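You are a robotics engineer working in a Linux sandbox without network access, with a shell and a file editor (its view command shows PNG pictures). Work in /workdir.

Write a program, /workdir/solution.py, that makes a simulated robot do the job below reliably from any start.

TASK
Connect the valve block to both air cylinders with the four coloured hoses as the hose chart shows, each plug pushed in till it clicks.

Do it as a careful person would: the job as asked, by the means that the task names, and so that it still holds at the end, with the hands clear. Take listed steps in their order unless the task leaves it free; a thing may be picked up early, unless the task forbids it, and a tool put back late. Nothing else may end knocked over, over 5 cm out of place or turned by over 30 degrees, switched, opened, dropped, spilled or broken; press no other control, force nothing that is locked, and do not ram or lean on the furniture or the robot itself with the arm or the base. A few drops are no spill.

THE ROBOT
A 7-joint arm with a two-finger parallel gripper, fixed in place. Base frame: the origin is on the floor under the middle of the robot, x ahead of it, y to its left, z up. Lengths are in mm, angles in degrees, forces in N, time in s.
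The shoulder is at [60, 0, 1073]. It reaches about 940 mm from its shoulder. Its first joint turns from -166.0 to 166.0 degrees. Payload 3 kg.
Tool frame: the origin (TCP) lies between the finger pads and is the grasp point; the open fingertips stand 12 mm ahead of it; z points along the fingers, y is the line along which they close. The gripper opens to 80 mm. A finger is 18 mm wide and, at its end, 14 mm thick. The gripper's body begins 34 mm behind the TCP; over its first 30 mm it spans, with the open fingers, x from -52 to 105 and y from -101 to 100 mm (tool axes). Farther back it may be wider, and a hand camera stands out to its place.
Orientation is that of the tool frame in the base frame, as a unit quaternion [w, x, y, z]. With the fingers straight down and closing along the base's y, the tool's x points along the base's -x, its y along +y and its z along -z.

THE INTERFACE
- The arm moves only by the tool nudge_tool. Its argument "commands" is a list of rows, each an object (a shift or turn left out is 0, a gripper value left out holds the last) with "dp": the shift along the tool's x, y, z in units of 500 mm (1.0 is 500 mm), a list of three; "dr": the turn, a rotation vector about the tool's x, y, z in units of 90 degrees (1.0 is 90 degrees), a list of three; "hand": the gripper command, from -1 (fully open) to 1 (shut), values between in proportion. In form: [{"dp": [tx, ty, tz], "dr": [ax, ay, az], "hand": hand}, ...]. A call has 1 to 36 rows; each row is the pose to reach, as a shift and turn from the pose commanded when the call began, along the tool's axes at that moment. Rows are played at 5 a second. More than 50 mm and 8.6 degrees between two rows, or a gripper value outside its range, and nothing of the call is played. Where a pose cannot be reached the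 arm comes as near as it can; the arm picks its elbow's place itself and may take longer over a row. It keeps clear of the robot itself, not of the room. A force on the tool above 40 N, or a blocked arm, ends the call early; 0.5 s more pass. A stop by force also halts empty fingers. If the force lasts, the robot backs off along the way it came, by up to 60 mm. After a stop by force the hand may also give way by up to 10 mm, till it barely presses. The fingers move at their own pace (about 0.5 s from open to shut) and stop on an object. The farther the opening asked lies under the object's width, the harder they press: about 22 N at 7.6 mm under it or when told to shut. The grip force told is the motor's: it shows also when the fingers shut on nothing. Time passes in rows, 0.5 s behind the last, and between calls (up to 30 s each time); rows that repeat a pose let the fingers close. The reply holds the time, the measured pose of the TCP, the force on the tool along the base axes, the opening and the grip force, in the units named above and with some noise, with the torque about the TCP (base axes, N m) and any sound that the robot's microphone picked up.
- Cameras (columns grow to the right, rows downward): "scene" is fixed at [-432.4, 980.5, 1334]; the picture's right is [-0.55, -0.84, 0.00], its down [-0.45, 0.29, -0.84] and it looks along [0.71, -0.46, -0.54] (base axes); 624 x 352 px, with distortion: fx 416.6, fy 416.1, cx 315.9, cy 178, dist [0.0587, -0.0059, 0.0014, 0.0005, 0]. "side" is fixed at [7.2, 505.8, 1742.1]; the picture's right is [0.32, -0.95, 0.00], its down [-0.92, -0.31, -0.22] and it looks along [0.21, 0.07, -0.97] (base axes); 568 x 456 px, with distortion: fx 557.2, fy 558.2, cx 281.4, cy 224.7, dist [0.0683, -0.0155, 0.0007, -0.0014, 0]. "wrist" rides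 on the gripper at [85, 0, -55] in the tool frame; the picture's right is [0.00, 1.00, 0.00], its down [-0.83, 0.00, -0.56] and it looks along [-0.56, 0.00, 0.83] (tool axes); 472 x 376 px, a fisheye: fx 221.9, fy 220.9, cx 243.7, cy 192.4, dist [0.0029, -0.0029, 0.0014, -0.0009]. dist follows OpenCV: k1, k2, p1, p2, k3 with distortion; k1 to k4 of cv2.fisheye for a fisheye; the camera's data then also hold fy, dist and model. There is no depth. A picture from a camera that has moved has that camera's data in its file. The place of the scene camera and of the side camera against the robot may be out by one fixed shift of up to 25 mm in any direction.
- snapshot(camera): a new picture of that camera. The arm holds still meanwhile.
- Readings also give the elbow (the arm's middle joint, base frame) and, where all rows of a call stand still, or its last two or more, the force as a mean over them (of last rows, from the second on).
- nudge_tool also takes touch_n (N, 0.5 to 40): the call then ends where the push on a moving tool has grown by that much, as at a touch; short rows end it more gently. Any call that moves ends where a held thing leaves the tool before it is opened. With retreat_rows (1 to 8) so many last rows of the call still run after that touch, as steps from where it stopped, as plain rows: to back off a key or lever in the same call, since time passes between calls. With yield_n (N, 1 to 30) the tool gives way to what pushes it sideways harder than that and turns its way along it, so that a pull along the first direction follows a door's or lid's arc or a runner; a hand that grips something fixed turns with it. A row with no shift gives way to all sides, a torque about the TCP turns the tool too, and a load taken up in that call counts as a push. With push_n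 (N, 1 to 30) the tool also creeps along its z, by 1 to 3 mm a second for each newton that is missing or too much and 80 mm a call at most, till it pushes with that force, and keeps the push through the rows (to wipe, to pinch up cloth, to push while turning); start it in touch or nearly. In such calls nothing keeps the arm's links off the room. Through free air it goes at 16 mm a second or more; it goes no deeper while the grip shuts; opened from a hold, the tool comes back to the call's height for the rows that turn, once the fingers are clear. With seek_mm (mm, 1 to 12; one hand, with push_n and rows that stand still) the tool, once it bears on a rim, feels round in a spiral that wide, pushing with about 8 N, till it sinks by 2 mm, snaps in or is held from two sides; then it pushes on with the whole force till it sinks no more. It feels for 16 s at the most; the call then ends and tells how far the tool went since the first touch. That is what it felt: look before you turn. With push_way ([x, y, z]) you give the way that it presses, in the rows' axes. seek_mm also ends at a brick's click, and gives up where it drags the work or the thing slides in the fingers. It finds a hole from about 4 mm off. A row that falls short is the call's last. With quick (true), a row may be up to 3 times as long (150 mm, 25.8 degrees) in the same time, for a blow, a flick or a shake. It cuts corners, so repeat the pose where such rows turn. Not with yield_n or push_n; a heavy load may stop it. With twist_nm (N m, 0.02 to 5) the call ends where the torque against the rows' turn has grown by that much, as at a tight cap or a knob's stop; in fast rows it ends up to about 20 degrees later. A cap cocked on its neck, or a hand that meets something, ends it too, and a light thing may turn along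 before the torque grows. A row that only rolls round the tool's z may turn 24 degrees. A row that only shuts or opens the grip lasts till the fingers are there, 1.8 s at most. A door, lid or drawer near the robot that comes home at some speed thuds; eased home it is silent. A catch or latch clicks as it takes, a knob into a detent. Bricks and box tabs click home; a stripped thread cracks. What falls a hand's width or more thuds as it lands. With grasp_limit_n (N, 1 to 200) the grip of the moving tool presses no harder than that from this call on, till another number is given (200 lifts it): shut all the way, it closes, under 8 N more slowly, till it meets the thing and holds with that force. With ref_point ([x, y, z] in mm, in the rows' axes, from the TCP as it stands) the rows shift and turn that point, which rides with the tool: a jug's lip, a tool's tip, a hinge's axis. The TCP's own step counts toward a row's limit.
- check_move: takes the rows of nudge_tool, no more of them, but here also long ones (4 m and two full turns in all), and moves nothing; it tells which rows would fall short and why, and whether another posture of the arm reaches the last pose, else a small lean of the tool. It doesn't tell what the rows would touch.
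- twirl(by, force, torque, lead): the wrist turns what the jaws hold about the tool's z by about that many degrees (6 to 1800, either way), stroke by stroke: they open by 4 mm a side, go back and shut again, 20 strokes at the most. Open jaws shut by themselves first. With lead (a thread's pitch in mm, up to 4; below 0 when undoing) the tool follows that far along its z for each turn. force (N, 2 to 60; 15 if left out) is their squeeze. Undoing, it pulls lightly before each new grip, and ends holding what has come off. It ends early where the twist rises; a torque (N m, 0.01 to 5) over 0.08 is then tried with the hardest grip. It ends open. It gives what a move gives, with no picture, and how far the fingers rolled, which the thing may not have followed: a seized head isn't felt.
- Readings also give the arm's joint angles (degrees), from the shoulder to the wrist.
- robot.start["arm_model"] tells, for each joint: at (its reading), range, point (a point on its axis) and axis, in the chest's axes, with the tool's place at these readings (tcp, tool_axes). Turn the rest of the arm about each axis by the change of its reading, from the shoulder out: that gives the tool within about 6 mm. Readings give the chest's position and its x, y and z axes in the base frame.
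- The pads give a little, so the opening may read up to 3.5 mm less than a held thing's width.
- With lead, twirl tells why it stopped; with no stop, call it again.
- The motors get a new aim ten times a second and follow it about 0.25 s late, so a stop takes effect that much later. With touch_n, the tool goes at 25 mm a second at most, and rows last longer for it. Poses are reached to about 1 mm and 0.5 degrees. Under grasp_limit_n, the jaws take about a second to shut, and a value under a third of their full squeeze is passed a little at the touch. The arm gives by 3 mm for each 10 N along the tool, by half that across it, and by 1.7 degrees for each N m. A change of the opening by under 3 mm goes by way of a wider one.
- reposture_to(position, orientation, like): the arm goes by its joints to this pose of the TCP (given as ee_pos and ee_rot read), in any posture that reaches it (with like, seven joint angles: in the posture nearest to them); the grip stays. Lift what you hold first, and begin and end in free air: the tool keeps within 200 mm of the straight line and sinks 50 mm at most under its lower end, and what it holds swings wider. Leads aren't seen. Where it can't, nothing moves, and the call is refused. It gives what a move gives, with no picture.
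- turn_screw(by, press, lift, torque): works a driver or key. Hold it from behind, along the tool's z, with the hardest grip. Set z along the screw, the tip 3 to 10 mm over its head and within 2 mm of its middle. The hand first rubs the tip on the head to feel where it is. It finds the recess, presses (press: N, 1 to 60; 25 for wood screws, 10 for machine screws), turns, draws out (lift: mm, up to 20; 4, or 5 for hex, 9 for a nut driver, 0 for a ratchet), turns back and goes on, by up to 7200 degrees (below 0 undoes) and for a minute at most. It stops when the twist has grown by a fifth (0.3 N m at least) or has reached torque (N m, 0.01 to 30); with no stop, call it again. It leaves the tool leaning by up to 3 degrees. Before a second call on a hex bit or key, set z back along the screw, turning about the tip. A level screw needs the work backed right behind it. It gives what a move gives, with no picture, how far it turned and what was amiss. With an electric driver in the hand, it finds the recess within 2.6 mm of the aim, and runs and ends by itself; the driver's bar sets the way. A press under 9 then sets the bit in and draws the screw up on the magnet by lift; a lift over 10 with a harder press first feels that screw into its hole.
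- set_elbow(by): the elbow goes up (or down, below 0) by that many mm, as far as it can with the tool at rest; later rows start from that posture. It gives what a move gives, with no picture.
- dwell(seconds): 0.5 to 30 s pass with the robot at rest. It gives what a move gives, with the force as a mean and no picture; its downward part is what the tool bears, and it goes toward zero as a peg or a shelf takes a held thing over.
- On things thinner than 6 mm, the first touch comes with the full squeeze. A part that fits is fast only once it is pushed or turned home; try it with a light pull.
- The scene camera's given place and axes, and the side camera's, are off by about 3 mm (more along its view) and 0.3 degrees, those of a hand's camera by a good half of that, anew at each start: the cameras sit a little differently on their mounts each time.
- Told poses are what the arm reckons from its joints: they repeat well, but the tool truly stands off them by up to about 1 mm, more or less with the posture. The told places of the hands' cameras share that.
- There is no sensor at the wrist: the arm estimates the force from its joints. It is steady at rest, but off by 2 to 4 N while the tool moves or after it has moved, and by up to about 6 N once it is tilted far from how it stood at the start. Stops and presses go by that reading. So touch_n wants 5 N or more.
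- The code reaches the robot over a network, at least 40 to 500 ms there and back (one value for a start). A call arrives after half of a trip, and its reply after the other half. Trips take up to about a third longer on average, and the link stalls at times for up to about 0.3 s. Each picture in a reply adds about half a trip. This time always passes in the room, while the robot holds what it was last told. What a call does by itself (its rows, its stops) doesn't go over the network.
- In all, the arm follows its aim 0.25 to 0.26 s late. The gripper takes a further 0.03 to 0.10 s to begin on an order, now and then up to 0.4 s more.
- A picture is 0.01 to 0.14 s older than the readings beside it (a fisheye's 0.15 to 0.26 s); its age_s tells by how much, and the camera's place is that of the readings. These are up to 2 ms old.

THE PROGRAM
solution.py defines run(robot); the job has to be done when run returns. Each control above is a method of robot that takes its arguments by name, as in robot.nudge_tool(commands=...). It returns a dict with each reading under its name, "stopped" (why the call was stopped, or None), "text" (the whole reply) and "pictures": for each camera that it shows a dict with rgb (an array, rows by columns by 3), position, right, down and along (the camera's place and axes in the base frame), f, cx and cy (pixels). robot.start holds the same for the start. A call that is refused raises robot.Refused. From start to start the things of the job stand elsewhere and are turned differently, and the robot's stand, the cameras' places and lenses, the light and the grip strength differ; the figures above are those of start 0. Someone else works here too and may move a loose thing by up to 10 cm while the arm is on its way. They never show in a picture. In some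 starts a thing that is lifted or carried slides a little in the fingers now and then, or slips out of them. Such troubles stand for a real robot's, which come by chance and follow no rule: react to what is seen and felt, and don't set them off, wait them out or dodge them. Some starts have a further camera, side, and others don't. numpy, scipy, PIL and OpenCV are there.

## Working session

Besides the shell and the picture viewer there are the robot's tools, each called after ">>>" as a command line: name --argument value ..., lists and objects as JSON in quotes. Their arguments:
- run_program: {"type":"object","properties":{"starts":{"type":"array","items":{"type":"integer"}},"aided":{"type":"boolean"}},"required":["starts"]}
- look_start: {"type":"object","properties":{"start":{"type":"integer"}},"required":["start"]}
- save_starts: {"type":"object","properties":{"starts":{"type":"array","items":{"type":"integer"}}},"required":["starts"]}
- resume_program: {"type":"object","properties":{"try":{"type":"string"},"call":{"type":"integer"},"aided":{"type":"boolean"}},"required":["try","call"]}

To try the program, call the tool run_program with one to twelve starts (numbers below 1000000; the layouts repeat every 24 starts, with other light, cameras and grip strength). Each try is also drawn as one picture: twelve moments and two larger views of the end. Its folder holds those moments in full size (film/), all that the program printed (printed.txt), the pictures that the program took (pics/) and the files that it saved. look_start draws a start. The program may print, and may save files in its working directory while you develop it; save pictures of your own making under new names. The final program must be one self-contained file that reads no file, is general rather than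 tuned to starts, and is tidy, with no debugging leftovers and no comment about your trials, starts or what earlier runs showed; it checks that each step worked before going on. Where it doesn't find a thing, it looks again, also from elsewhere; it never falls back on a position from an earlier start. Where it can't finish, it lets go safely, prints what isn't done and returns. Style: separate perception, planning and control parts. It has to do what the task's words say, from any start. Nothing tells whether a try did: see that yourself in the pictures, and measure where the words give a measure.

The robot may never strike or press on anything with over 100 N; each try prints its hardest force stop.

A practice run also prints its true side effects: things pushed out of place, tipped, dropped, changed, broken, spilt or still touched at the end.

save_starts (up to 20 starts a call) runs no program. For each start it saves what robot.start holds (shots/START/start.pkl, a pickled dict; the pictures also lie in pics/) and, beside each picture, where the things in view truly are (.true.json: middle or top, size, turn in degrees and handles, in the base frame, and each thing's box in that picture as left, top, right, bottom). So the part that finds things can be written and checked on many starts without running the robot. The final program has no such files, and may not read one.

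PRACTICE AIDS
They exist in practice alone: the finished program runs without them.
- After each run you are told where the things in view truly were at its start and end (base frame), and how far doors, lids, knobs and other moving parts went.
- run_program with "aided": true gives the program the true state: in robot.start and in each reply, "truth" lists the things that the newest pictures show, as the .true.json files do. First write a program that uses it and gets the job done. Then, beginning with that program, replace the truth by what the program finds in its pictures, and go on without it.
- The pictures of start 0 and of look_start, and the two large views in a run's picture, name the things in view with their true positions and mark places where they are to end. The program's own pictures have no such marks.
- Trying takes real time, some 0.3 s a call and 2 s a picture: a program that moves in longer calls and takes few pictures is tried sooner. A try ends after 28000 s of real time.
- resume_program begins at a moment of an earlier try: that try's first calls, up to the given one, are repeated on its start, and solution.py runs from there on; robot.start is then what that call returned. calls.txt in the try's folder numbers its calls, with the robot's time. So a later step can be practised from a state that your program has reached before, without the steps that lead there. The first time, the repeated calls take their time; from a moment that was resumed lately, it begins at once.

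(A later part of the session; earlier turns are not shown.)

```bash
cd /workdir; cat src/e_control.py; cat dev/build.sh; cat dev/brief.sh; cat dev/show.py
```

```text
# ======================================================================================
# Control: the arm
# ======================================================================================

class Setback(Exception):
    """A step didn't work; the job goes on after a new look."""


class Failure(Exception):
    """The job can't go on."""


class Arm:
    """The robot, commanded by poses in the rig frame."""

    def __init__(self, robot):
        self.robot, self.frame, self.mount = robot, Frame(), Mount()
        self.reading = robot.start
        self.opening = min(float(robot.start["grip_width"]), 80.0)
        self.yaw = 0.0  # as last commanded: it tells a half turn to the left from one to the right

    @property
    def axes(self):
        return self.frame.axes.T @ Rotation.from_quat(np.roll(self.reading["ee_rot"], -1)).as_matrix()

    @property
    def pose(self):
        axes = self.axes
        return Pose(self.frame.from_base(self.reading["ee_pos"]),
                    self.yaw + wrap(bearing(axes[:, 1]) + 90 - self.yaw),
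                    float(np.degrees(np.arctan2(axes[2, 0], -axes[2, 2]))))

    @property
    def force(self):
        return np.asarray(self.reading["force"]) @ self.frame.axes

    @property
    def width(self):
        return self.reading["grip_width"]

    def heard(self, sound):
        return sound in str(self.reading.get("heard", ""))

    def look(self):
        picture = self.robot.snapshot(camera="wrist")["pictures"]["wrist"]
        return ColourView(self.mount.correct(picture), self.frame)

    def rows(self, poses):
        here, axes = self.pose.position, self.axes
        return [{"dp": ((p.position - here) @ axes / 500).tolist(),
                 "dr": (Rotation.from_matrix(axes.T @ p.axes).as_rotvec(degrees=True) / 90).tolist(),
                 "hand": 1 - self.opening / 40} for p in poses]

    def path(self, waypoints, step, turn=7.5):
        poses, last = [], self.pose
        for goal in waypoints:
            shift, swing, lean = goal.position - last.position, goal.yaw - last.yaw, goal.tilt - last.tilt
            count = max(1, int(np.ceil(max(np.linalg.norm(shift) / step, np.hypot(swing, lean) / turn))))
            poses += [Pose(last.position + shift * t, last.yaw + swing * t, last.tilt + lean * t)
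                      for t in np.arange(1, count + 1) / count]
            last = goal
        return poses

    def play(self, poses, **options):
        """Plays these poses as rows and tells whether all of them ran."""
        while poses:
            count = min(36, max(1, sum(1 for _ in takewhile(lambda p: abs(p.yaw - self.pose.yaw) < 120, poses))))
            try:
                self.reading = self.robot.nudge_tool(commands=self.rows(poses[:count]), **options)
            except self.robot.Refused as refusal:
                raise Setback(f"a move was refused ({refusal})") from refusal
            last, poses = poses[count - 1], poses[count:]
            self.yaw = last.yaw
            if self.reading["stopped"] or (poses and not self.is_at(last)):
                return False
        return True

    def is_at(self, goal):
        pose = self.pose
        return (np.linalg.norm(pose.position - goal.position) < 4
                and abs(pose.yaw - goal.yaw) + abs(pose.tilt - goal.tilt) < 4)

    def go(self, *waypoints, step=45.0, opening=None):
        """Moves through free air and checks that the tool got there."""
        self.opening = self.opening if opening is None else opening
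        poses = self.path(waypoints, step)
        if not (self.play(poses + poses[-1:]) and self.is_at(poses[-1])):
            raise Setback(f"a move ended early ({self.reading['stopped'] or 'out of reach'})")

    def feel(self, goal, touch, step=1.5):
        """Creeps toward the goal and tells whether the tool met something on the way."""
        return not self.play(self.path([goal], step), touch_n=touch)

    def grip(self, opening):
        self.opening = opening
        self.play([self.pose] * 3)

    def spans(self, *waypoints):
        """Whether the arm is long enough for these poses."""
        wrists = self.frame.to_base([p.position - HAND_LENGTH * p.axes[:, 2] for p in waypoints])
        return np.linalg.norm(wrists - SHOULDER, axis=1).max() < WRIST_REACH

    def reaches(self, *waypoints):
        """Whether the arm can follow this whole way."""
        poses = self.path(waypoints, 120.0, 45.0)[:36]
        try:
            return "every row is in reach" in self.robot.check_move(commands=self.rows(poses))["text"]
        except self.robot.Refused:
            return False

    def reposture(self, place, axes, like):
        """Goes to a pose of the base frame by the joints, and tells whether it could."""
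        turn = np.roll(Rotation.from_matrix(axes).as_quat(), 1)
        try:
            self.reading = self.robot.reposture_to(position=place.tolist(), orientation=turn.tolist(),
                                                   like=[float(q) for q in like])
        except self.robot.Refused:
            return False
        return not self.reading["stopped"]

    def set_posture(self, goal):
        """Goes to a pose high over the bench with the elbow up, and tells whether it could."""
        place = self.frame.to_base(goal.position)
        way = bearing(place - SHOULDER)
        for like in ((way - 55, 20, 65, 135, -35, 40, -120), (way, 5, 0, 125, -45, 25, -115), (way, 5, 0, 125, 0, 10, -170)):
            if self.reposture(place, self.frame.axes @ goal.axes, like):
                self.yaw = goal.yaw
                return True
        return False

    def go_and_unwind(self, goal, opening):
        """Goes to a pose high over the bench, and sets the posture anew if joints have drifted toward their limits."""
        self.opening = opening
        poses = self.path([goal], 45.0)
        self.play(poses + poses[-1:])
        _, _, upper_arm, _, forearm, wrist, _ = self.reading["joint angles"]
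        easy = 15 < upper_arm < 130 and abs(forearm) < 80 and wrist > 15
        if not (easy and self.is_at(goal)) and self.pose.position[2] > TRAVEL_HEIGHT + 30:
            self.set_posture(goal)
        if not self.is_at(goal):
            self.go(goal)

    def move_joints(self, goal):
        start = np.array(self.reading["joint angles"])
        count = int(np.abs(goal - start)[:4].max() / 50) + 1
        for angles in np.linspace(start, goal, count + 1)[1:]:
            if not self.reposture(*tool_pose(self.robot.start, angles), angles):
                raise Failure("the arm can't get round the robot's camera post")

    def come_round_post(self, goal):
        """Frees a forearm that lies behind the robot's camera post: away from it, then past it upright."""
        away = self.pose.position - 150 * self.frame.axes[0]
        self.go(replace(self.pose, position=away))
        angles = np.array(self.reading["joint angles"]) + (45, 0, 0, 0, 0, 0, 0)
        way = bearing(self.frame.to_base(goal.position) - SHOULDER)
        self.move_joints(angles)
        self.move_joints(np.r_[angles[0], -25, angles[2], 35, 0, 90, 0])
        self.move_joints(np.array([way, -15, 0, 35, 0, 90, -80]))
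        self.move_joints(np.array([way, -10, 0, 120, 0, 70, -160]))
        self.yaw = 0.0

    def turn_to_face(self, goal):
        """From the start pose, brings the hand over the bench with its camera side to the rig."""
        self.yaw = -180.0
        if not self.set_posture(goal):
            over = replace(self.pose, position=goal.at_height(self.pose.position[2]).position)
            if self.reaches(over):
                self.go(over, replace(over, yaw=goal.yaw))
            else:
                self.come_round_post(goal)
            self.set_posture(goal)
        self.go(goal)


# ======================================================================================
# Control: the job
# ======================================================================================

class Job:
    MOST_STEPS = 36

    def __init__(self, robot):
        self.robot, self.arm = robot, Arm(robot)
        self.wiring, self.scene = None, None
        self.clicked = set()             # the ports whose plug was heard to go home
        self.on_top = None               # the hose that was laid out last
        self.tries = [0] * len(COLOURS)  # the steps spent on each hose since a plug went in
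        self.tried_holds, self.tried_spots = [], []

    # --- Finding the rig -------------------------------------------------------------

    def glance_at_rig(self):
        """The rig's rough frame, from the fixed cameras."""
        pictures = self.robot.start["pictures"]
        cameras = [c for c in ("scene", "side") if c in pictures]
        for fresh in (False, True):
            for camera in cameras:
                picture = (self.robot.snapshot(camera=camera)["pictures"] if fresh else pictures)[camera]
                frame = RigFinder(View(picture)).find(USUAL_BENCH_HEIGHT)
                if frame:
                    return frame
        raise Failure("the valve block wasn't found")

    def find_rig(self):
        arm = self.arm
        arm.frame = self.glance_at_rig()
        arm.turn_to_face(OVERVIEWS[0])
        overview = None
        for pose in OVERVIEWS:
            arm.go(pose, opening=LOOK_OPENING)
            picture = arm.look().picture
            frame = None if overview else RigFinder(View(picture)).find(arm.frame.origin[2])
            if frame:
                arm.frame, overview = frame, picture
            self.wiring = self.wiring or read_chart(picture, arm.frame)
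            if overview and self.wiring:
                break
        else:
            raise Failure("the valve block or the hose chart wasn't made out")
        pictures = [overview]
        for pose in PORT_VIEWS:
            arm.go(pose)
            pictures.append(arm.look().picture)
        sightings = sight_collars(pictures, arm.frame)
        fit = fit_rig(sightings, arm.frame)
        if not fit:
            raise Failure("the ports weren't made out")
        arm.frame, arm.mount = fit
        arm.frame, arm.mount = fit_rig(sightings, arm.frame, self.feel_bench()) or fit

    def feel_bench(self):
        """The bench's height, felt at a bare spot."""
        arm = self.arm
        arm.go(SURVEYS[0])
        bench = BenchMap(arm.look(), arm.width, {})
        spots = lattice(np.arange(-220, -69, 10), np.arange(-200, 251, 10), (0,))
        best = np.argmax(np.minimum(bench.room(bench.any_paint, spots), 50) - 0.03 * np.abs(spots[:, 1]))
        down = on_bench(spots[best], 0.0, GRIP_TILT)
        arm.go(down.at_height(TRAVEL_HEIGHT), down.moved(up=22), step=30)
        if not (arm.feel(down.moved(up=5), touch=6, step=2.5) or arm.feel(down.moved(up=-15), touch=6, step=0.8)):
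            raise Failure("the bench isn't where it was seen")
        height = arm.reading["ee_pos"][2] - fingertip_drop(GRIP_TILT)
        arm.go(arm.pose.at_height(TRAVEL_HEIGHT))
        return height

    # --- Looking ---------------------------------------------------------------------

    def survey(self):
        """Looks over the bench, from more places if a plug is missing."""
        arm, loose, seated, benches = self.arm, [], {}, []
        for pose in SURVEYS:
            if not benches:
                arm.go_and_unwind(pose, LOOK_OPENING)
            elif arm.reaches(pose):
                arm.go(pose)
            view = arm.look()
            seen = {port: seated_plug(view, port, self.wiring[port]) for port in PORTS if port not in seated}
            seated.update({port: plug for port, plug in seen.items() if plug})
            benches.append(BenchMap(view, arm.width, seated))
            for colour in range(len(COLOURS)):
                wanted = 2 - sum(plug.colour == colour for plug in seated.values())
                known = [p for p in loose if p.colour == colour]
                loose = [p for p in loose if p.colour != colour]
                for plug in sorted(known + benches[-1].plugs(colour), key=lambda p: -p.fit) if wanted else ():
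                    same = [p for p in loose if p.colour == colour]
                    if len(same) < wanted and all(np.linalg.norm(plug.centre - p.centre) > 12 for p in same):
                        loose.append(plug)
            if len(seated) + sum(p.fit > 0.7 for p in loose) == len(PORTS):
                break
        self.clicked &= set(seated)
        self.scene = Scene(self.wiring, benches[0], loose, seated)
        return self.scene

    def look_at(self, plug):
        """The bench and this plug on it, seen from close above; None for the plug if it isn't made out."""
        arm = self.arm
        x, y = plug.point(-4.0)[:2]
        pose = camera_at(min(x, -45), y, 165, float(np.clip(plug.yaw, -45, 20)))
        if not arm.reaches(pose):
            pose = camera_at(np.clip(x, -180, -45), np.clip(y, -220, 260), 200, tilt=10)
        arm.go(pose.at_height(max(pose.position[2], TRAVEL_HEIGHT)), pose, opening=PLUG_OPENING)
        bench = BenchMap(arm.look(), arm.width, self.scene.seated)
        return bench, next((p for p in bench.plugs(plug.colour) if np.linalg.norm(p.centre - plug.centre) < 20), None)

    def look_in_hand(self, colour, depth):
        """A view, the held plug in it, and how far its middle stands ahead of the camera."""
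        view, pose = self.arm.look(), self.arm.pose
        plug = SleeveModel(view, colour).fit(pose.moved(ahead=3, up=-depth).position, pose.yaw, turns=False)
        return view, plug, float((plug.centre - view.position) @ heading(pose.yaw))

    # --- Taking and laying down ------------------------------------------------------

    def take(self, pose, opening, size):
        """Comes down to this pose and shuts the fingers on a thing of this size.
        Returns how far over the pose they were held up."""
        arm = self.arm
        self.tried_holds.append(pose.position)
        arm.go(pose.at_height(max(arm.pose.position[2] - 20, 60)), pose.moved(up=30), step=30, opening=opening)
        arm.go(pose.moved(up=16), step=8)
        if arm.feel(pose, touch=6, step=2):
            arm.play([arm.pose.moved(up=CLEARANCE)])
        elif arm.pose.position[2] > pose.position[2] + 0.4:
            arm.feel(pose, touch=6)
        held_up = arm.pose.position[2] - max(pose.position[2], on_bench(pose.position, 0, pose.tilt).position[2])
        if held_up > size / 2 - 0.5:
            raise Setback("a finger came down on something")
        arm.grip(0.0)
        if not max(size - 3.5, 1.0) < arm.width < size + 0.8:
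            raise Setback(f"the fingers shut to {arm.width:.1f} mm instead of {size:.0f}")
        return held_up

    def take_hold(self, hold, colour):
        """Takes a sleeve or, after a last look along it, a hose."""
        arm, pose = self.arm, hold.pose
        arm.go(pose.at_height(TRAVEL_HEIGHT), opening=hold.opening)
        if hold.on_sleeve:
            return self.take(pose, hold.opening, 2 * SLEEVE_RADIUS)
        arm.go(pose.at_height(75))
        found = hose_near(arm.look(), colour, pose.position, pose.yaw)
        if not found:
            self.tried_holds.append(pose.position)
            raise Setback(f"the {COLOURS[colour]} hose isn't where it was")
        return self.take(Pose(*found), hold.opening, 2 * HOSE_RADIUS)

    def carry(self, way, opening):
        """Carries what the fingers hold along this way, sets it down at its end, and lets go."""
        arm = self.arm
        arm.go(*way[:-1], way[-1].moved(up=14), step=22)
        arm.feel(way[-1].moved(up=1), touch=6, step=3)
        arm.grip(opening)
        arm.go(arm.pose.at_height(TRAVEL_HEIGHT))

    def lay_out(self, colour):
        """Lifts a loose hose out by its bend and lays it on top of the others, near its ports."""
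        arm, scene = self.arm, self.scene
        places = landings(scene, colour, self.tried_spots)
        for hold in bend_holds(scene, colour, self.tried_holds):
            approach = (hold.pose.at_height(TRAVEL_HEIGHT), hold.pose)
            for place in islice((p for p in places if arm.spans(*way_to_lay_out(hold, p))), 3):
                way = way_to_lay_out(hold, place)
                if arm.reaches(*approach, *way):
                    self.on_top = None
                    self.take_hold(hold, colour)
                    self.carry(way, HOSE_OPENING + 6)
                    self.tried_spots.append(place.centre)
                    self.tried_holds.pop()
                    self.on_top = colour
                    return
        self.on_top = colour
        raise Setback(f"the fingers can't get at the {COLOURS[colour]} hose")

    def spot_for(self, colour, port, plug, behind=0.0):
        spot = free_spot(self.scene, colour, port, self.scene.mate(colour, plug), behind, self.tried_spots)
        self.tried_spots.append(spot)
        return spot

    def put_aside(self, plug, port):
        """Lays the held plug at a free spot, to take it anew."""
        down = on_bench(self.spot_for(plug.colour, port, plug), 0.0, GRIP_TILT)
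        self.carry(way_to_lay_plug(self.arm.pose, down), PLUG_OPENING)

    def free_end(self, colour, port, bench, plug):
        """Takes a hose's second plug by its sleeve or its hose and lays it at a free spot.
        If the plug isn't seen, the hose is followed from its seated end."""
        arm, scene, mate = self.arm, self.scene, self.scene.mate(colour)
        holds = list(hose_holds(scene.bench, plug or mate, 30.0, from_other_end=not plug))
        holds += sleeve_holds(bench, plug) if plug else []
        for hold in best_holds(holds, scene.seated, self.tried_holds):
            spot = self.spot_for(colour, port, plug, hold.behind - PLUG_TAIL)
            way = (way_to_lay_plug(hold.pose, on_bench(spot, hold.flip)) if hold.on_sleeve
                   else way_to_lay_end(hold, spot, mate.point(PLUG_TAIL)))
            if arm.reaches(hold.pose.at_height(TRAVEL_HEIGHT), hold.pose, *way):
                self.take_hold(hold, colour)
                return self.carry(way, hold.opening + 4)
            self.tried_spots.pop()
        raise Setback(f"the fingers can't get at the {COLOURS[colour]} plug")

    # --- Plugging in -----------------------------------------------------------------

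    def connect(self, plug, grip, port):
        arm = self.arm
        if self.take(grip, PLUG_OPENING, 2 * SLEEVE_RADIUS) > 2.0:
            self.put_aside(plug, port)
            raise Setback("the plug was held by the very fingertips")
        depth = arm.pose.position[2] - SLEEVE_RADIUS
        _, held, ahead = self.look_in_hand(plug.colour, depth)
        if held.fit < 0.6:
            raise Setback("the plug isn't seen in the fingers")
        stand = Pose(port_place(port) + (-STAND_OFF - PLUG_TIP - 3, 0, depth), 0.0, GRIP_TILT)
        arm.go(arm.pose.moved(up=15), arm.pose.at_height(CARRY_HEIGHT), stand.at_height(CARRY_HEIGHT), stand, step=25)
        for rise in (0.0, 2.5, -2.5):
            view, held, now_ahead = self.look_in_hand(plug.colour, depth)
            if arm.width < 2 * SLEEVE_RADIUS - 3.5:
                raise Setback("the plug slipped out of the fingers")
            if held.fit < 0.6 or abs(now_ahead - ahead) > 2.6:
                self.put_aside(plug, port)
                raise Setback("the plug slid in the fingers")
            if self.push_in(self.aim(view, held, port).moved(up=rise)):
                return self.let_go_at_port(port)
            arm.go(arm.pose.moved(ahead=-8), stand, step=12)
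        self.put_aside(plug, port)
        raise Setback(f"the plug didn't go into {PORT_NAMES[port]}")

    def aim(self, view, held, port):
        """The tool's pose at which the held plug's tip is at the mouth of this port."""
        mouth = port_place(port)
        pixel = collar_sighting(view, port)
        if pixel is not None:
            mouth[1] += np.clip(view.at_height(pixel, PORT_Z)[1] - mouth[1], -2.5, 2.5)
        pose = self.arm.pose
        return Pose(mouth - (PLUG_TIP, 0, 0) + turn_z(-pose.yaw) @ (pose.position - held.centre), 0.0, GRIP_TILT)

    def push_in(self, mouth):
        """Pushes the held plug in from this pose and tells whether it clicked."""
        arm = self.arm
        arm.go(mouth.moved(ahead=-7), step=12)
        arm.feel(mouth.moved(ahead=18), touch=22)
        return arm.heard("snap")

    def let_go_at_port(self, port):
        arm = self.arm
        self.clicked.add(port)
        self.tries, self.tried_holds, self.tried_spots = [0] * len(COLOURS), [], []
        arm.play([arm.pose.moved(ahead=0.3 * arm.force[0])] * 2)
        arm.grip(LOOK_OPENING)
        arm.go(arm.pose.moved(ahead=-4, up=30), arm.pose.moved(ahead=-25).at_height(TRAVEL_HEIGHT), step=25)

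    def plug_in(self, plug, port):
        """Looks at the plug and connects it if it lies free. Else returns the bench and the plug as seen."""
        bench, plug = self.look_at(plug)
        grip = plug and plug_grip(bench, plug, self.scene.seated)
        failures = grip and sum(np.linalg.norm(grip.position - place) < 5 for place in self.tried_holds)
        if grip and failures < 2 and self.arm.reaches(grip.at_height(60), grip):
            return self.connect(plug, grip, port)
        return bench, plug

    def press_home(self, plug, port):
        """Takes a plug that stands in its port without having clicked, and pushes it as far as it goes."""
        arm = self.arm
        grip = on_bench(np.array([plug.centre[0] - 3.5, PORT_Y[port], 0]), 0.0, GRIP_TILT).moved(up=PORT_Z - SLEEVE_RADIUS)
        arm.go(grip.moved(ahead=-25).at_height(TRAVEL_HEIGHT), opening=PLUG_OPENING)
        self.take(grip, PLUG_OPENING, 2 * SLEEVE_RADIUS)
        if not arm.feel(grip.moved(ahead=22), touch=22):
            raise Setback(f"the plug in {PORT_NAMES[port]} didn't come home")
        self.let_go_at_port(port)

    def inspect(self):
        """Looks at the ports from close above, and tells whether every plug stands fully in its own."""
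        for pose, ports in INSPECTIONS:
            self.arm.go(pose)
            view = self.arm.look()
            for port in ports:
                plug = seated_plug(view, port, self.wiring[port])
                if not plug or plug.centre[0] < -SLEEVE_HALF - 4:
                    self.clicked.discard(port)
        self.arm.go(SURVEYS[0])
        return len(self.clicked) == len(PORTS)

    # --- The whole job ---------------------------------------------------------------

    def step(self, scene):
        colour = next_hose(scene, self.on_top, self.tries, self.tried_holds)
        ports, plugs = scene.free_ports(colour), scene.loose_plugs(colour)
        first = len(ports) == 2 and colour == self.on_top and first_end(scene, colour, self.tries[colour] < PATIENCE)
        self.tries[colour] += 1
        if len(ports) == 1:
            stuck = self.plug_in(plugs[0], ports[0]) if plugs else (scene.bench, None)
            if stuck:
                self.free_end(colour, ports[0], *stuck)
        elif not first or self.plug_in(*first):
            self.lay_out(colour)

    def clear_hand(self):
        """Sets down what the fingers still hold, opens them and goes up."""
        arm = self.arm
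        if arm.opening == 0 and arm.width > 1 and arm.pose.position[2] > 25:
            place = np.clip(arm.pose.position, (BENCH_FRONT + 40, BENCH_RIGHT + 50, 0), (-90, 260, np.inf))
            over = replace(arm.pose, position=place)
            arm.play(arm.path([over, over.at_height(min(place[2], 55))], 20))
            arm.feel(over.at_height(22), touch=6, step=4)
        arm.grip(LOOK_OPENING)
        if arm.pose.position[2] < TRAVEL_HEIGHT:
            arm.play(arm.path([arm.pose.at_height(TRAVEL_HEIGHT)], 20))

    def work(self):
        self.find_rig()
        for _ in range(self.MOST_STEPS):
            try:
                scene = self.survey()
                unsure = sorted(set(scene.seated) - self.clicked)
                if unsure:
                    self.press_home(scene.seated[unsure[0]], unsure[0])
                elif len(scene.seated) < len(PORTS):
                    self.step(scene)
                elif self.inspect():
                    return
            except Setback as setback:
                print(f"Trying again: {setback}.")
                self.clear_hand()
        raise Failure("too many steps went wrong")


def run(robot):
    job = Job(robot)
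    try:
        job.work()
        print("All four hoses are connected.")
    except (Failure, Setback) as trouble:
        job.clear_hand()
        print(f"Not done: {trouble}.")
#!/bin/bash
# sol.py: the clean program; solution.py: with logging unless "final" is given
cat /workdir/src/[a-z]_*.py > /workdir/dev/sol.py
if [ "$1" = final ]; then cp /workdir/dev/sol.py /workdir/solution.py; else cat /workdir/dev/sol.py /workdir/dev/z_debug.py > /workdir/solution.py; fi
#!/bin/bash
# brief log of a try
python3 - "$@" <<'P'
import sys,re,glob
for run in sorted(glob.glob('/workdir/runs/'+sys.argv[1]+'*')):
    print('==',run.split('/')[-1]); line=''; full=len(sys.argv)>2; last=''
    for l in open(run+'/log.txt'):
        l=l.rstrip()
        if m:=re.match(r'\s+#\d+ pic (\d+)',l): pic=m[1]
        elif l.startswith('survey'):
            if line: print(line,end=' | ')
            line=f'p{pic} '+(l.split('-> ')[-1] if full else f"{l.count(':')}in"); last=''
        elif l.startswith('rig'): print(l[:62])
        elif l.startswith('take_hold'):
            m=re.search(r'H(-?\d+)@P\[(-?\d+)\.\d, (-?\d+).*?\]/(-?\d+)/0c(\d+) (\d)',l); line+=f' {"RGBY"[int(m[6])]}hold{m[1]}@{m[2]},{m[3]}/{m[4]}c{m[5]}'
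        if '!!' in l:
            t=l.split('!! ')[1][:60]
            if t!=last: line+=' !! '+t
            last=t
        elif l.startswith('look_at'): line+=' '+re.sub(r'\.\d([,\]]) ?',r'\1',re.sub(r'/f0.9[5-9]','',l.split('[_ ')[-1][:-1]))
        elif l.startswith('look_in_hand'): line+=' h'+re.findall(r'f\d\.\d+ -?(\S+)\d\]',l)[0]
        elif l.startswith('push_in'): line+=' IN' if 'True' in l else ' MISS'
        elif l.startswith('take('): e=float(l.split('-> ')[1]); line+=f' up{e:.1f}' if abs(e)>1.2 else ''
        elif l.startswith('carry'): m=re.findall(r'P\[(-?\d+)\.\d, (-?\d+).*?\]/(-?\d+)',l); line+=f' to{m[0][0]},{m[0][1]}/{m[1][2]}'
        elif l.startswith(('inspect','press_home')): line+=' '+l[:100]
        elif 'check_move' in l: line+=' [unreach]'
        elif 'refused' in l: line+=' [refused]'
        elif ' repos' in l: line+=' [repos]'
        elif ' pop' in l: line+=' POP'
        elif 'thud' in l: line+=' THUD'
        elif 'stopped' in l and 'changed by as' not in l: line+=' STOP:'+l[-40:]
    print(line)
P
import sys
from cam import *
from sol import *
from t2 import draw
def load(run,n):
    d=pickle.load(open(glob.glob(f'/workdir/runs/{run}*')[0]+f'/p{n:03d}.pkl','rb'))
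    d['fr']=Frame(*d['frame']); d['view']=ColourView(Mount(*d['mount']).correct(d['pic']),d['fr']); return d
if __name__=='__main__':
    run=sys.argv[1]; ims=[]
    for a in sys.argv[2:]:
        if ':' in a: run,a=a.split(':')
        d=load(run,int(a.rstrip('p')))
        if a.endswith('p'):
            m=BenchMap(d['view'],d['width'],{}); im=draw(m,[p for c in range(4) for p in m.plugs(c)])[20:396,50:670].copy()
        else: im=d['pic']['rgb'].copy()
        cv2.putText(im,a,(5,20),0,0.6,(255,255,255),2); ims.append(im)
    save('a',grid(ims,3))
```

```bash
cd /workdir; cat dev/z_debug.py; dev/brief.sh 024; ls runs | tail -12
```

```text
# ---- development only ----
import pickle as _pk
_log = open("log.txt", "w")
def _L(*a):
    print(*a, file=_log, flush=True)
def _f(x):
    if isinstance(x, Pose): return f"P{np.round(x.position,1).tolist()}/{x.yaw:.0f}/{x.tilt:.0f}"
    if isinstance(x, Plug): return f"{COLOURS[x.colour]}{np.round(x.centre[:2],1).tolist()}/{x.yaw:.0f}/f{x.fit:.2f}"
    if isinstance(x, Scene): return "seated " + " ".join(f"{k}:{v.centre[0]+14:.0f}/{v.fit:.2f}" for k, v in sorted(x.seated.items())) + " loose " + " ".join(f"{COLOURS[p.colour][0]}{p.centre[0]:.0f},{p.centre[1]:.0f}/{p.yaw:.0f}/{p.fit:.2f}" for p in x.loose)
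    if isinstance(x, Hold): return f"H{x.behind:.0f}@{_f(x.pose)}c{x.cost:.0f}"
    if isinstance(x, (list, tuple)): return "[" + " ".join(_f(v) for v in x) + "]"
    if isinstance(x, float): return f"{x:.2f}"
    if isinstance(x, np.ndarray): return str(np.round(x, 1).tolist())
    if isinstance(x, (BenchMap, View)): return "_"
    return str(x)[:160]
_N = {"pic": 0, "call": 0}
def _trace(cls, name):
    fn = getattr(cls, name)
    def w(self, *a, **k):
        try:
            r = fn(self, *a, **k)
        except Exception as e:
            _L(f"{name}({_f(a) if name != 'step' else ''}) !! {e}"); raise
        _L(f"{name}({_f(a)}) -> {_f(r)}")
        return r
    setattr(cls, name, w)
for _n in ("survey", "look_at", "look_in_hand", "take", "take_hold", "lay_out", "free_end", "spot_for", "aim", "push_in", "feel_bench", "put_aside", "connect", "press_home"):
    _trace(Job, _n)
class _Robot:
    def __init__(s, r): s._r = r; s.start = r.start; s.Refused = r.Refused
    def __getattr__(s, n):
        fn = getattr(s._r, n)
        def w(**k):
            try:
                r = fn(**k)
            except s.Refused as e:
                _L(f"  {n} refused: {e}"); raise
            _N["call"] += 1
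            a = _J[0].arm
            if n == "snapshot":
                if k["camera"] == "wrist":
                    _pk.dump(dict(pic=r["pictures"]["wrist"], truth=r.get("truth"), frame=(a.frame.origin, a.frame.yaw), mount=(a.mount.shift, a.mount.turn), pose=(a.pose.position, a.pose.yaw, a.pose.tilt), width=a.width), open(f"p{_N['pic']:03d}.pkl", "wb"))
                    _L(f"  #{_N['call']} pic {_N['pic']}"); _N["pic"] += 1
            elif n == "check_move":
                if "every row is in reach" not in r["text"]: _L("  check_move:", r["text"][:300].replace("\n", " "))
            else:
                old = a.reading; a.reading = r
                _L(f"  #{_N['call']} t{r['time']:.0f} {n[:5]} {len(k.get('commands', []))} {_f(a.pose)} F{np.round(a.force).astype(int).tolist()} w{a.width} q{np.round(r['joint angles']).astype(int).tolist()} {r.get('heard') or ''} {(r['stopped'] or '')[:60]}")
                a.reading = old
            return r
        return w
_J = []
_init = Job.__init__
def _i(self, robot):
    _J[:] = [self]; _init(self, robot)
Job.__init__ = _i
_find = Job.find_rig
def _fr(self):
    _find(self); _L("rig", _f(self.arm.frame.origin), f"{self.arm.frame.yaw:.2f}", "mount", _f(self.arm.mount.shift), np.round(self.arm.mount.turn, 2), self.wiring)
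Job.find_rig = _fr
_run = run
def run(robot):
    _run(_Robot(robot))

_carry = Job.carry
def _c(self, way, opening):
    _L("carry to", _f(way[-3]), _f(way[-1])); _carry(self, way, opening)
Job.carry = _c

_insp = Job.inspect
def _in(self):
    global seated_plug
    old, out = seated_plug, []
    def sp(v, p, c):
        r = old(v, p, c); out.append(f"{r.centre[0]+14:.1f}/{r.fit:.2f}" if r else "none"); return r
    seated_plug = sp
    try: return _insp(self)
    finally: seated_plug = old; _L("inspect", *out)
Job.inspect = _in
== 024_start24
 [refused] [refused] [refused] [unreach] [repos] [repos] [repos] [repos] [repos] [repos] [repos] [repos]
== 024_start25
rig [273.8, 600.0, 739.9] 44.94 mount [-1.5, 0.1, -3.4] [ 0.05
 [repos] | p5 0in Rhold196@-297,138/-77c13 to-53,-245/-90 | p7 0in [unreach] [unreach] [unreach] [unreach] [unreach] [unreach] [unreach] [unreach] [unreach] up-7.0 Yhold164@-318,-141/-146c30 to-53,155/-90 | p9 0in yellow[-93,196]/28 h51.3 h50.0 IN | p13 1in yellow[-131,233]/52 [unreach] [unreach] Yhold-22@-131,233/52c5 to-130,225/0 | p15 1in yellow[-96,226]/42 [unreach] Yhold-22@-96,226/42c4 to-130,195/0 | p18 1in yellow[-96,196]/36 up1.7 h55.3 h53.0 IN | p22 2in Rhold196@-277,-235/-89c13 to-53,-145/-90 | p24 2in red[-80,-177]/5 h50.6 h51.0 IN [repos] | p28 3in red[-86,-88]/20 h50.9 h50.5 IN | p34 4in Bhold196@-221,15/-87c13 to-54,125/-70 | p38 4in Ghold196@-290,66/-104c13 to-54,-114/-70 | p40 4in green[-88,-96]/14 h51.5 h51.1 IN [repos] | p44 5in green[-66,-160]/6 h50.1 h49.8 IN | p48 6in Bhold196@-291,66/-70c12 to-54,130/-70 | p50 6in Bhold196@-264,57/-69c12 to-54,120/-70 | p52 6in blue[-103,65]/31 h58.2 h57.8 MISS h57.3 MISS h57.2 MISS to-165,0/0 !! the plug didn't go into A | p58 6in blue[-109,153]/22 h51.2 h50.4 IN | p62 7in blue[-134,-6]/-35 h51.4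 h51.5 IN [repos] | p66 8in inspect 0.2/0.94 1.9/0.98 2.0/0.99 -0.0/0.94 -0.2/0.94 1.2/0.93 1.3/0.93 0.3/0.94
== 024_start26
rig [274.3, 670.6, 739.9] 44.92 mount [0.4, 0.9, -1.4] [ 0.07 
 [repos] | p5 0in Yhold196@-268,-246/-86c12 to-83,225/-90 !! a move ended early (out of reach) | p8 0in Rhold212@-264,7/-120c21 to-53,-205/-90 | p10 0in !! a finger came down on something Bhold224@-227,9/31c25 | p13 0in Rhold196@-282,-211/-45c10 to-53,-220/-90 | p15 0in Yhold288@-237,-243/-127c51 !! the yellow hose isn't where it was | p17 0in !! a finger came down on something Ghold232@-245,-53/-108c28 | p19 0in !! a finger came down on something Bhold144@-234,-104/-24c31 | p21 0in Yhold140@-266,-164/38c36 to-53,160/-90 | p23 0in yellow[-99,181]/52 [unreach] !! a finger came down on something Yhold196@-238,258/-30c11 | p26 0in Rhold196@-287,-243/-61c11 to-68,-205/-90 | p28 0in red[-104,-191]/-16 h49.8 h49.6 IN | p32 1in red[-106,-273]/-58 h50.2 h49.9 IN [repos] | p36 2in !! the fingers shut to 0.0 mm instead of 4 Yhold196@-240,254/-25c11 | p38 2in Yhold192@-235,253/-28c12 to-53,160/-90 | p42 2in !! a finger came down on something Ghold216@-250,-68/-91c21 | p46 2in Bhold124@-193,-29/6c41 to-54,100/-70 | p50 2in Ghold196@-263,-73/-56c11 to-54,-109/-70 | p54 2in green[-92,-85]/11 h49.8 h50.4 IN | p60 3in green[-65,-179]/3 h52.5 h51.3 IN | p66 4in Yhold192@-254,123/-35c12 to-53,175/-90 | p68 4in yellow[-102,122]/-67 h50.6 h51.6 IN | p73 5in yellow[-158,144]/76 h50.2 h49.7 IN POP | p77 5in None [unreach] Yhold170@-240,-11/-166c72 !! the yellow hose isn't where it was | p82 5in [unreach] Yhold126@-279,43/-144c53 to-75,135/0 !! a move ended early (out of reach) [repos] | p84 5in yellow[-169,0]/-122 Yhold-22@-169,0/-122c4 to-130,225/0 | p86 5in yellow[-97,217]/37 h54.3 h54.8 MISS h54.3 MISS h53.7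 MISS to-130,195/0 !! the plug didn't go into CLAMP IN | p93 5in yellow[-93,194]/11 h51.9 h51.7 MISS h51.5 MISS h51.5 MISS to-130,255/0 !! the plug didn't go into CLAMP IN | p100 5in yellow[-83,221]/87 [unreach] !! the fingers shut to 0.0 mm instead of 4 Yhold32@-96,171/59c16 | p104 5in yellow[-84,221]/86 [unreach] Yhold48@-107,158/54c34 to-110,140/0 | p108 5in None [unreach] Yhold58@-348,-43/-140c32 !! the yellow hose isn't where it was | p111 5in yellow[-201,114]/130 [unreach] [unreach] [unreach] !! a finger came down on something Yhold100@-181,7/25c41 | p114 5in Bhold196@-294,79/-108c14 to-53,180/-90 | p116 5in blue[-90,167]/18 h49.4 h49.3 IN | p120 6in blue[-75,213]/26 h50.6 h50.3 IN | p124 7in yellow[-166,114]/110 [unreach] [unreach] [unreach] [unreach] [unreach] [unreach] [unreach] [unreach] !! the fingers can't get at the yellow plug | p126 7in yellow[-166,113]/110 [unreach] [unreach] [unreach] [unreach] [unreach] [unreach] [unreach] [unreach] !! the fingers can't get at the yellow plug
== 024_start27
rig [617.3, 282.0, 739.6] 0.09 mount [-0.4, 0.7, 0.3] [ 0.14 -
 [repos] | p5 0in Rhold196@-297,103/-64c12 to-54,-99/-70 | p7 0in red[-95,-85]/9 h50.9 h49.9 IN [repos] | p12 1in red[-67,-135]/-6 h50.2 h49.2 IN | p16 2in Ghold196@-215,178/-126c14 to-54,-114/-70 | p18 2in Yhold196@-280,-301/-65c12 to-53,130/-90 | p20 2in yellow[-82,86]/0 h50.5 h50.1 IN | p24 3in yellow[-79,158]/13 h51.7 h52.0 IN | p28 4in Bhold196@-296,-75/-58c12 to-54,125/-70 | p30 4in blue[-69,92]/24 [unreach] Bhold196@-261,52/-71c12 to-54,114/-110 | p33 4in blue[-86,104]/-12 h49.4 h50.9 IN | p37 5in blue[-63,163]/-2 h52.1 h51.1 IN | p41 6in Ghold196@-260,-186/-83c12 to-54,-130/-110 | p43 6in green[-101,-119]/-21 h49.8 h49.6 IN [repos] | p47 7in green[-82,-69]/-4 h51.7 h51.8 IN | p51 8in inspect -0.0/0.93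 1.8/0.98 1.9/0.98 0.6/0.94 0.2/0.92 0.0/0.92 1.3/0.93 0.4/0.93
== 024_start28
rig [415.9, 671.9, 739.3] 45.12 mount [1.3, 1.1, 2.2] [ 0.12 -
 [repos] | p5 0in Yhold196@-299,-38/-117c15 to-54,159/-110 | p7 0in yellow[-73,196]/-28 h48.5 h49.4 IN | p11 1in yellow[-92,130]/-11 h48.6 h50.4 IN | p15 2in up-7.5 Rhold196@-340,143/-99c18 to-53,-205/-90 | p17 2in Rhold196@-271,-196/-101c13 to-53,-220/-90 | p19 2in Bhold196@-224,-15/-110c14 to-68,105/-90 | p21 2in Ghold200@-279,52/-76c14 to-53,-100/-90 | p23 2in green[-72,-78]/-6 h49.7 h48.9 IN | p27 3in green[-95,-157]/-10 Ghold32@-148,-147/-19c12 to-90,-135/0 | p30 3in green[-92,-148]/-11 h50.3 h48.8 IN | p34 4in Rhold196@-272,-222/-88c13 to-53,-230/-90 | p36 4in Bhold196@-286,120/-92c13 to-54,109/-110 | p38 4in Rhold196@-272,-231/-91c13 to-53,-245/-90 | p40 4in Bhold196@-261,180/-116c14 to-54,115/-70 | p42 4in blue[-70,78]/24 h52.7 h51.7 IN | p46 5in blue[-90,139]/12 h50.4 h49.1 IN | p50 6in Rhold196@-271,-245/-91c13 to-53,-230/-90 | p52 6in Rhold196@-272,-229/-91c13 to-53,-245/-90 | p54 6in Rhold196@-271,-244/-89c13 to-68,-225/-90 | p56 6in red[-103,-210]/-20 h49.6 h50.4 IN | p60 7in red[-94,-254]/-38 h50.3 h50.7 IN | p64 8in inspect 0.6/0.94 1.6/0.98 1.7/0.98 -0.0/0.94 0.1/0.94 1.3/0.92 1.5/0.93 -0.0/0.94
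== 024_start29
rig [344.5, 600.6, 740.0] 44.92 mount [0.2, 2.3, 2.5] [ 0.13 -
 [repos] | p5 0in up-6.5 Yhold196@-327,-271/-59c15 to-53,125/-90 | p7 0in yellow[-82,159]/-6 h47.2 h48.0 IN | p11 1in yellow[-77,101]/-5 h48.1 h47.8 IN [repos] | p15 2in up-6.7 Rhold196@-330,61/-57c15 to-53,-215/-90 | p17 2in !! a finger came down on something Bhold116@-196,-38/-0c44 | p19 2in Rhold196@-272,-210/-93c13 to-53,-230/-90 | p21 2in Bhold132@-211,-37/-4c37 to-54,130/-70 | p23 2in Ghold196@-276,-58/-75c12 to-53,-85/-90 | p25 2in green[-86,-114]/16 h48.3 h47.8 IN | p29 3in green[-70,-70]/-17 h49.0 h48.7 IN | p33 4in Rhold196@-273,-234/-82c12 to-53,-230/-90 | p35 4in Bhold196@-278,115/-132c15 to-54,130/-70 | p37 4in blue[-77,96]/29 h47.9 h48.2 IN | p41 5in blue[-89,155]/17 h49.8 h48.4 IN | p45 6in Rhold196@-272,-231/-85c12 to-53,-230/-90 | p47 6in Rhold196@-272,-231/-86c12 to-53,-245/-90 | p49 6in Rhold196@-270,-246/-87c13 to-68,-230/-90 | p51 6in red[-102,-184]/-2 h47.6 h49.0 IN | p55 7in red[-92,-258]/-52 h49.1 h47.5 IN | p59 8in inspect -0.1/0.94 1.4/0.98 1.7/0.98 0.1/0.94 0.3/0.93 0.7/0.92 1.6/0.92 0.5/0.93
== 024_start32
rig [343.6, 599.8, 739.7] 45.02 mount [-0.3, 1.0, -1.4] [ 0.12
 [repos] | p5 0in Yhold196@-307,-265/-81c14 to-53,90/-90 | p7 0in yellow[-81,77]/9 h49.9 h49.3 IN [repos] | p11 1in yellow[-81,130]/10 h50.5 h49.6 IN | p15 2in Rhold196@-291,248/-98c13 to-53,-215/-90 | p17 2in !! a finger came down on something Bhold188@-241,-71/-99c16 | p19 2in Rhold196@-274,-205/-99c13 to-53,-230/-90 | p21 2in !! a finger came down on something Bhold164@-233,-107/-43c23 | p23 2in Ghold212@-302,-64/-50c18 to-68,-125/-90 | p25 2in Bhold172@-236,-56/-125c23 to-54,125/-70 | p27 2in blue[-102,149]/49 h51.1 h50.7 IN | p31 3in blue[-140,172]/36 [unreach] Bhold68@-206,113/47c30 to-90,145/0 |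 p34 3in blue[-100,167]/12 h48.7 h49.8 IN | p38 4in Rhold196@-274,-232/-88c13 to-53,-70/-90 | p40 4in red[-82,-91]/9 h49.8 h50.3 IN | p44 5in red[-87,-16]/33 h50.8 h50.1 IN | p48 6in up-6.7 Ghold196@-326,-163/-62c15 to-54,-114/-70 | p50 6in Ghold196@-263,-188/-61c11 to-54,-120/-110 | p52 6in Ghold196@-262,-43/-112c14 to-54,-109/-70 | p54 6in green[-90,-95]/5 h50.9 h51.3 MISS h51.0 MISS h51.2 MISS to-165,0/0 !! the plug didn't go into D [repos] | p60 6in green[-71,-143]/8 h50.3 h49.5 IN | p64 7in green[-130,2]/20 h50.8 h50.1 IN | p68 8in inspect 0.2/0.93 1.9/0.98 1.7/0.98 0.2/0.94 -0.2/0.93 0.0/0.92 0.1/0.93 0.2/0.94
== 024_start35
rig [618.2, 279.1, 739.9] -0.04 mount [1.6, -0.5, -2.2] [-0.11
 [repos] | p5 0in Yhold196@-228,-97/-106c13 to-53,110/-90 | p7 0in yellow[-78,78]/2 h53.6 h53.5 IN | p11 1in yellow[-82,147]/19 h51.7 h52.5 IN | p15 2in Rhold196@-259,304/-113c14 to-53,-175/-90 | p17 2in red[-79,-151]/-11 h51.4 h50.3 IN [repos] | p22 3in red[-85,-217]/-36 h52.0 h51.9 IN | p27 4in !! a finger came down on something Bhold196@-202,81/-127c14 | p30 4in Ghold196@-281,-10/-63c11 to-54,-235/-110 | p33 4in Bhold196@-238,19/-114c14 to-54,130/-70 | p35 4in Ghold196@-260,-157/-113c14 to-54,-109/-70 | p39 4in Bhold196@-259,55/-67c11 to-54,120/-70 | p42 4in blue[-72,84]/26 h49.4 h50.0 IN | p47 5in blue[-89,147]/15 h53.1 h51.8 IN | p52 6in Ghold196@-258,-187/-56c11 to-54,-114/-70 | p54 6in green[-90,-83]/19 h51.8 h49.9 IN | p58 7in green[-71,-157]/6 h52.1 h50.4 IN | p62 8in inspect 1.1/0.93 1.9/0.97 2.4/0.98 0.6/0.94 0.8/0.92 0.4/0.93 0.2/0.94 0.4/0.94
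023_start31
023_start34
023_start35
023_start41
024_start24
024_start25
024_start26
024_start27
024_start28
024_start29
024_start32
024_start35
```

```bash
cd /workdir; cat runs/024_start24/log.txt | cut -c1-220; cat runs/024_start24/printed.txt; echo; grep -n "" runs/024_start26/log.txt | sed -n 20,60p | cut -c1-220
```

```text
  reposture_to refused: it found no way there; nothing moved
  reposture_to refused: it found no way there; nothing moved
  reposture_to refused: it found no way there; nothing moved
  check_move: would fall short: row 2, 3, 4 (row 2: the arm would meet the robot's body; short by 6.0 mm and 0.0 degrees; another posture of the arm reaches the last pose)
  #2 t6 nudge 5 P[-603.9, 179.2, 396.4]/-225/0 F[0, 0, 1] w80.0 q[49, -38, 68, 118, 35, 80, 106]  
  #3 t8 repos 0 P[-966.0, 40.9, 396.3]/-180/-0 F[-1, 1, 1] w80.0 q[94, -38, 69, 117, 35, 81, 106]  
  #4 t11 repos 0 P[-1070.4, 12.8, 695.8]/-104/-28 F[0, 0, 0] w80.0 q[94, -32, 69, 76, 18, 86, 53]  
  #5 t13 repos 0 P[-1013.2, -139.8, 975.9]/-64/-64 F[2, 0, 0] w80.0 q[94, -25, 68, 35, 2, 90, -1]  
  #6 t15 repos 0 P[-686.1, -45.4, 1055.7]/-88/-62 F[-2, 0, 0] w80.0 q[85, -20, 35, 34, 2, 91, -41]  
  #7 t17 repos 0 P[-389.4, -169.9, 1060.9]/-82/-25 F[-2, 0, 2] w80.0 q[81, -13, -1, 32, 0, 92, -80]  
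  #8 t19 repos 0 P[-192.2, -31.2, 780.6]/-380/19 F[0, 1, 2] w80.0 q[81, -12, -2, 76, 0, 80, -120]  
  #9 t21 repos 0 P[-202.9, -41.6, 397.5]/-346/0 F[-1, 0, 2] w80.0 q[80, -10, -1, 120, 0, 70, -160]  
  #10 t25 repos 0 P[-141.4, 0.5, 285.9]/-0/45 F[-2, 1, 1] w80.0 q[-9, -11, 87, 136, -62, 15, -87]  
  #11 t26 nudge 2 P[-141.3, 0.3, 285.8]/-0/45 F[-2, 1, 1] w80.0 q[-9, -11, 87, 136, -62, 15, -87]  
  #12 t27 nudge 2 P[-141.0, -0.7, 285.9]/-0/45 F[-2, 1, 1] w23.6 q[-9, -12, 87, 136, -62, 15, -87]  
  #13 pic 0
  #14 t34 nudge 8 P[-146.0, 177.6, 76.5]/-20/45 F[-2, 0, 1] w23.6 q[-46, -54, 138, 101, -24, 30, -76]  
  #15 pic 1
  #16 t37 nudge 6 P[-123.3, -0.4, 113.5]/0/25 F[-1, 0, 2] w23.6 q[-78, -26, 154, 129, -29, 7, -116]  
  #17 pic 2
  #18 t39 nudge 6 P[-137.1, -111.8, 89.9]/13/38 F[-1, 0, 1] w23.6 q[-68, -37, 134, 146, -22, -32, -134]  
  #19 t40 nudge 3 P[-137.1, -111.8, 89.8]/13/38 F[-1, 0, 0] w23.6 q[-68, -37, 134, 146, -22, -32, -134]  
  #20 t42 nudge 2 P[-137.1, -112.0, 119.9]/13/38 F[-1, 0, 0] w23.6 q[-65, -31, 130, 148, -24, -28, -136]  
Not done: a move ended early (out of reach).

20:  #18 pic 5
21:survey([]) -> seated  loose r-121,62/9/0.97 r-139,144/9/0.96 g-83,28/-3/0.93 g-50,117/1/0.91 b-48,-33/-20/0.93 b-76,-112/-19/0.93 y-83,-180/6/0.94 y-74,-264/9/0.93
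22:  #20 t46 nudge 13 P[-267.9, -246.4, 119.6]/-86/-0 F[-1, 0, 0] w13.1 q[19, -5, 40, 162, 9, 22, -88]  
23:  #21 t48 nudge 2 P[-268.1, -246.8, 75.5]/-86/0 F[0, 0, 0] w13.1 q[18, 7, 35, 161, -20, 13, -67]  
24:  #22 pic 6
25:  #23 t50 nudge 3 P[-267.2, -246.8, 42.4]/-90/-0 F[-1, 1, 0] w13.1 q[27, 15, 21, 158, -35, 9, -52]  
26:  #24 t51 nudge 3 P[-267.1, -246.3, 28.9]/-90/-0 F[0, 1, 1] w13.1 q[32, 18, 16, 157, -40, 8, -48]  
27:  #25 t54 nudge 8 P[-267.1, -246.5, 13.2]/-90/-0 F[0, -1, 0] w13.1 q[38, 21, 9, 155, -45, 4, -43]  
28:  #26 t55 nudge 3 P[-266.9, -246.3, 13.2]/-90/-0 F[0, -1, 0] w2.5 q[36, 22, 10, 155, -44, 5, -44]  
29:take([P[-267.1, -246.5, 13.0]/-90/0 13.00 4.00]) -> 0.19
30:take_hold([H196@P[-268.1, -246.6, 13.0]/-86/0c12 3]) -> 0.19
31:carry to P[-83.0, 225.0, 238.0]/-90/0 P[-300.5, 225.0, 13.0]/-90/0
32:  #27 t63 nudge 36 P[-173.0, 226.4, 280.4]/-90/0 F[-1, 0, 0] w2.3 q[62, 41, 47, 79, -31, 73, -24]  
33:lay_out([3]) !! a move ended early (out of reach)
34:  #28 t67 nudge 13 P[-173.5, 227.1, 56.2]/-90/0 F[0, 0, 2] w2.3 q[66, 58, 38, 83, -41, 53, -19]  
35:  #29 t70 nudge 9 P[-173.3, 225.8, 21.2]/-90/0 F[-1, 1, 2] w2.3 q[68, 62, 36, 82, -42, 51, -18]  
36:  #30 t72 nudge 3 P[-173.2, 225.7, 21.3]/-90/0 F[-1, 2, 0] w24.3 q[68, 62, 36, 81, -42, 51, -19]  
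37:  #31 t73 nudge 5 P[-174.2, 225.9, 120.2]/-90/0 F[-1, 1, -1] w24.3 q[65, 52, 41, 85, -38, 57, -20]  
38:  #32 t77 nudge 14 P[-190.4, 0.3, 243.6]/0/12 F[0, 1, 0] w24.3 q[0, 18, 84, 131, -38, 43, -116]  
39:  #33 pic 7
40:  #35 t82 nudge 6 P[-188.2, 190.1, 174.5]/0/15 F[0, 1, -2] w24.3 q[52, 42, 52, 102, -57, 54, -94]  
41:  #36 pic 8
42:survey([]) -> seated  loose r-117,43/1/0.96 r-124,123/61/0.93 g-80,25/4/0.94 g-52,115/9/0.91 b-48,-33/-20/0.93 b-76,-112/-19/0.93 y-163,42/-86/0.80 y-179,59/46/0.72
43:  #38 t89 nudge 16 P[-259.1, 17.9, 123.4]/-113/1 F[-1, 1, 0] w13.3 q[39, 19, 47, 136, -27, 34, -4]  
44:  #39 t91 nudge 2 P[-265.1, 7.6, 120.1]/-120/-0 F[0, 1, 1] w13.3 q[38, 18, 47, 139, -24, 31, 0]  
45:  #40 t92 nudge 3 P[-265.8, 7.2, 73.7]/-120/-0 F[-1, 1, 0] w13.3 q[45, 25, 38, 137, -35, 27, 8]  
46:  #41 pic 9
47:  #42 t94 nudge 3 P[-264.1, 6.8, 43.4]/-116/0 F[-1, 0, 1] w13.3 q[49, 30, 33, 135, -41, 25, 8]  
48:  #43 t96 nudge 3 P[-265.1, 8.1, 29.5]/-116/0 F[-1, 0, 0] w13.3 q[51, 32, 31, 135, -43, 23, 10]  
49:  #44 t98 nudge 9 P[-264.8, 6.9, 12.8]/-116/0 F[-1, 0, 1] w13.3 q[52, 34, 29, 133, -45, 22, 11]  
50:  #45 t100 nudge 3 P[-264.7, 6.8, 13.0]/-116/0 F[-1, 0, 0] w3.4 q[53, 34, 28, 134, -46, 22, 12]  
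51:take([P[-264.9, 7.4, 13.0]/-116/0 13.00 4.00]) -> -0.21
52:take_hold([H212@P[-264.9, 7.4, 13.0]/-120/0c21 0]) -> -0.21
53:carry to P[-53.0, -205.0, 254.0]/-90/0 P[-278.5, -205.0, 13.0]/-90/0
54:  #46 t108 nudge 36 P[-97.6, -203.7, 208.7]/-90/0 F[0, 1, 0] w3.4 q[22, 10, 36, 128, -9, 44, -71]  
55:  #47 t112 nudge 13 P[-279.5, -205.8, 27.1]/-90/0 F[-1, 1, 0] w3.4 q[40, 18, 14, 157, -41, 7, -41]  
56:  #48 t114 nudge 5 P[-278.2, -205.0, 14.1]/-90/0 F[-1, 2, 1] w3.4 q[44, 21, 10, 155, -44, 5, -38]  
57:  #49 t115 nudge 3 P[-278.3, -205.0, 14.2]/-90/0 F[-1, 2, 1] w18.5 q[44, 21, 10, 155, -44, 5, -38]  
58:  #50 t117 nudge 4 P[-278.2, -205.3, 119.7]/-90/-0 F[-1, 0, -1] w18.5 q[19, -5, 47, 162, 10, 22, -79]  
59:lay_out([0]) -> None
60:  #51 t121 nudge 14 P[-191.6, 0.1, 244.1]/0/12 F[-1, 0, -3] w23.6 q[30, 2, 53, 133, -16, 36, -130]  
```

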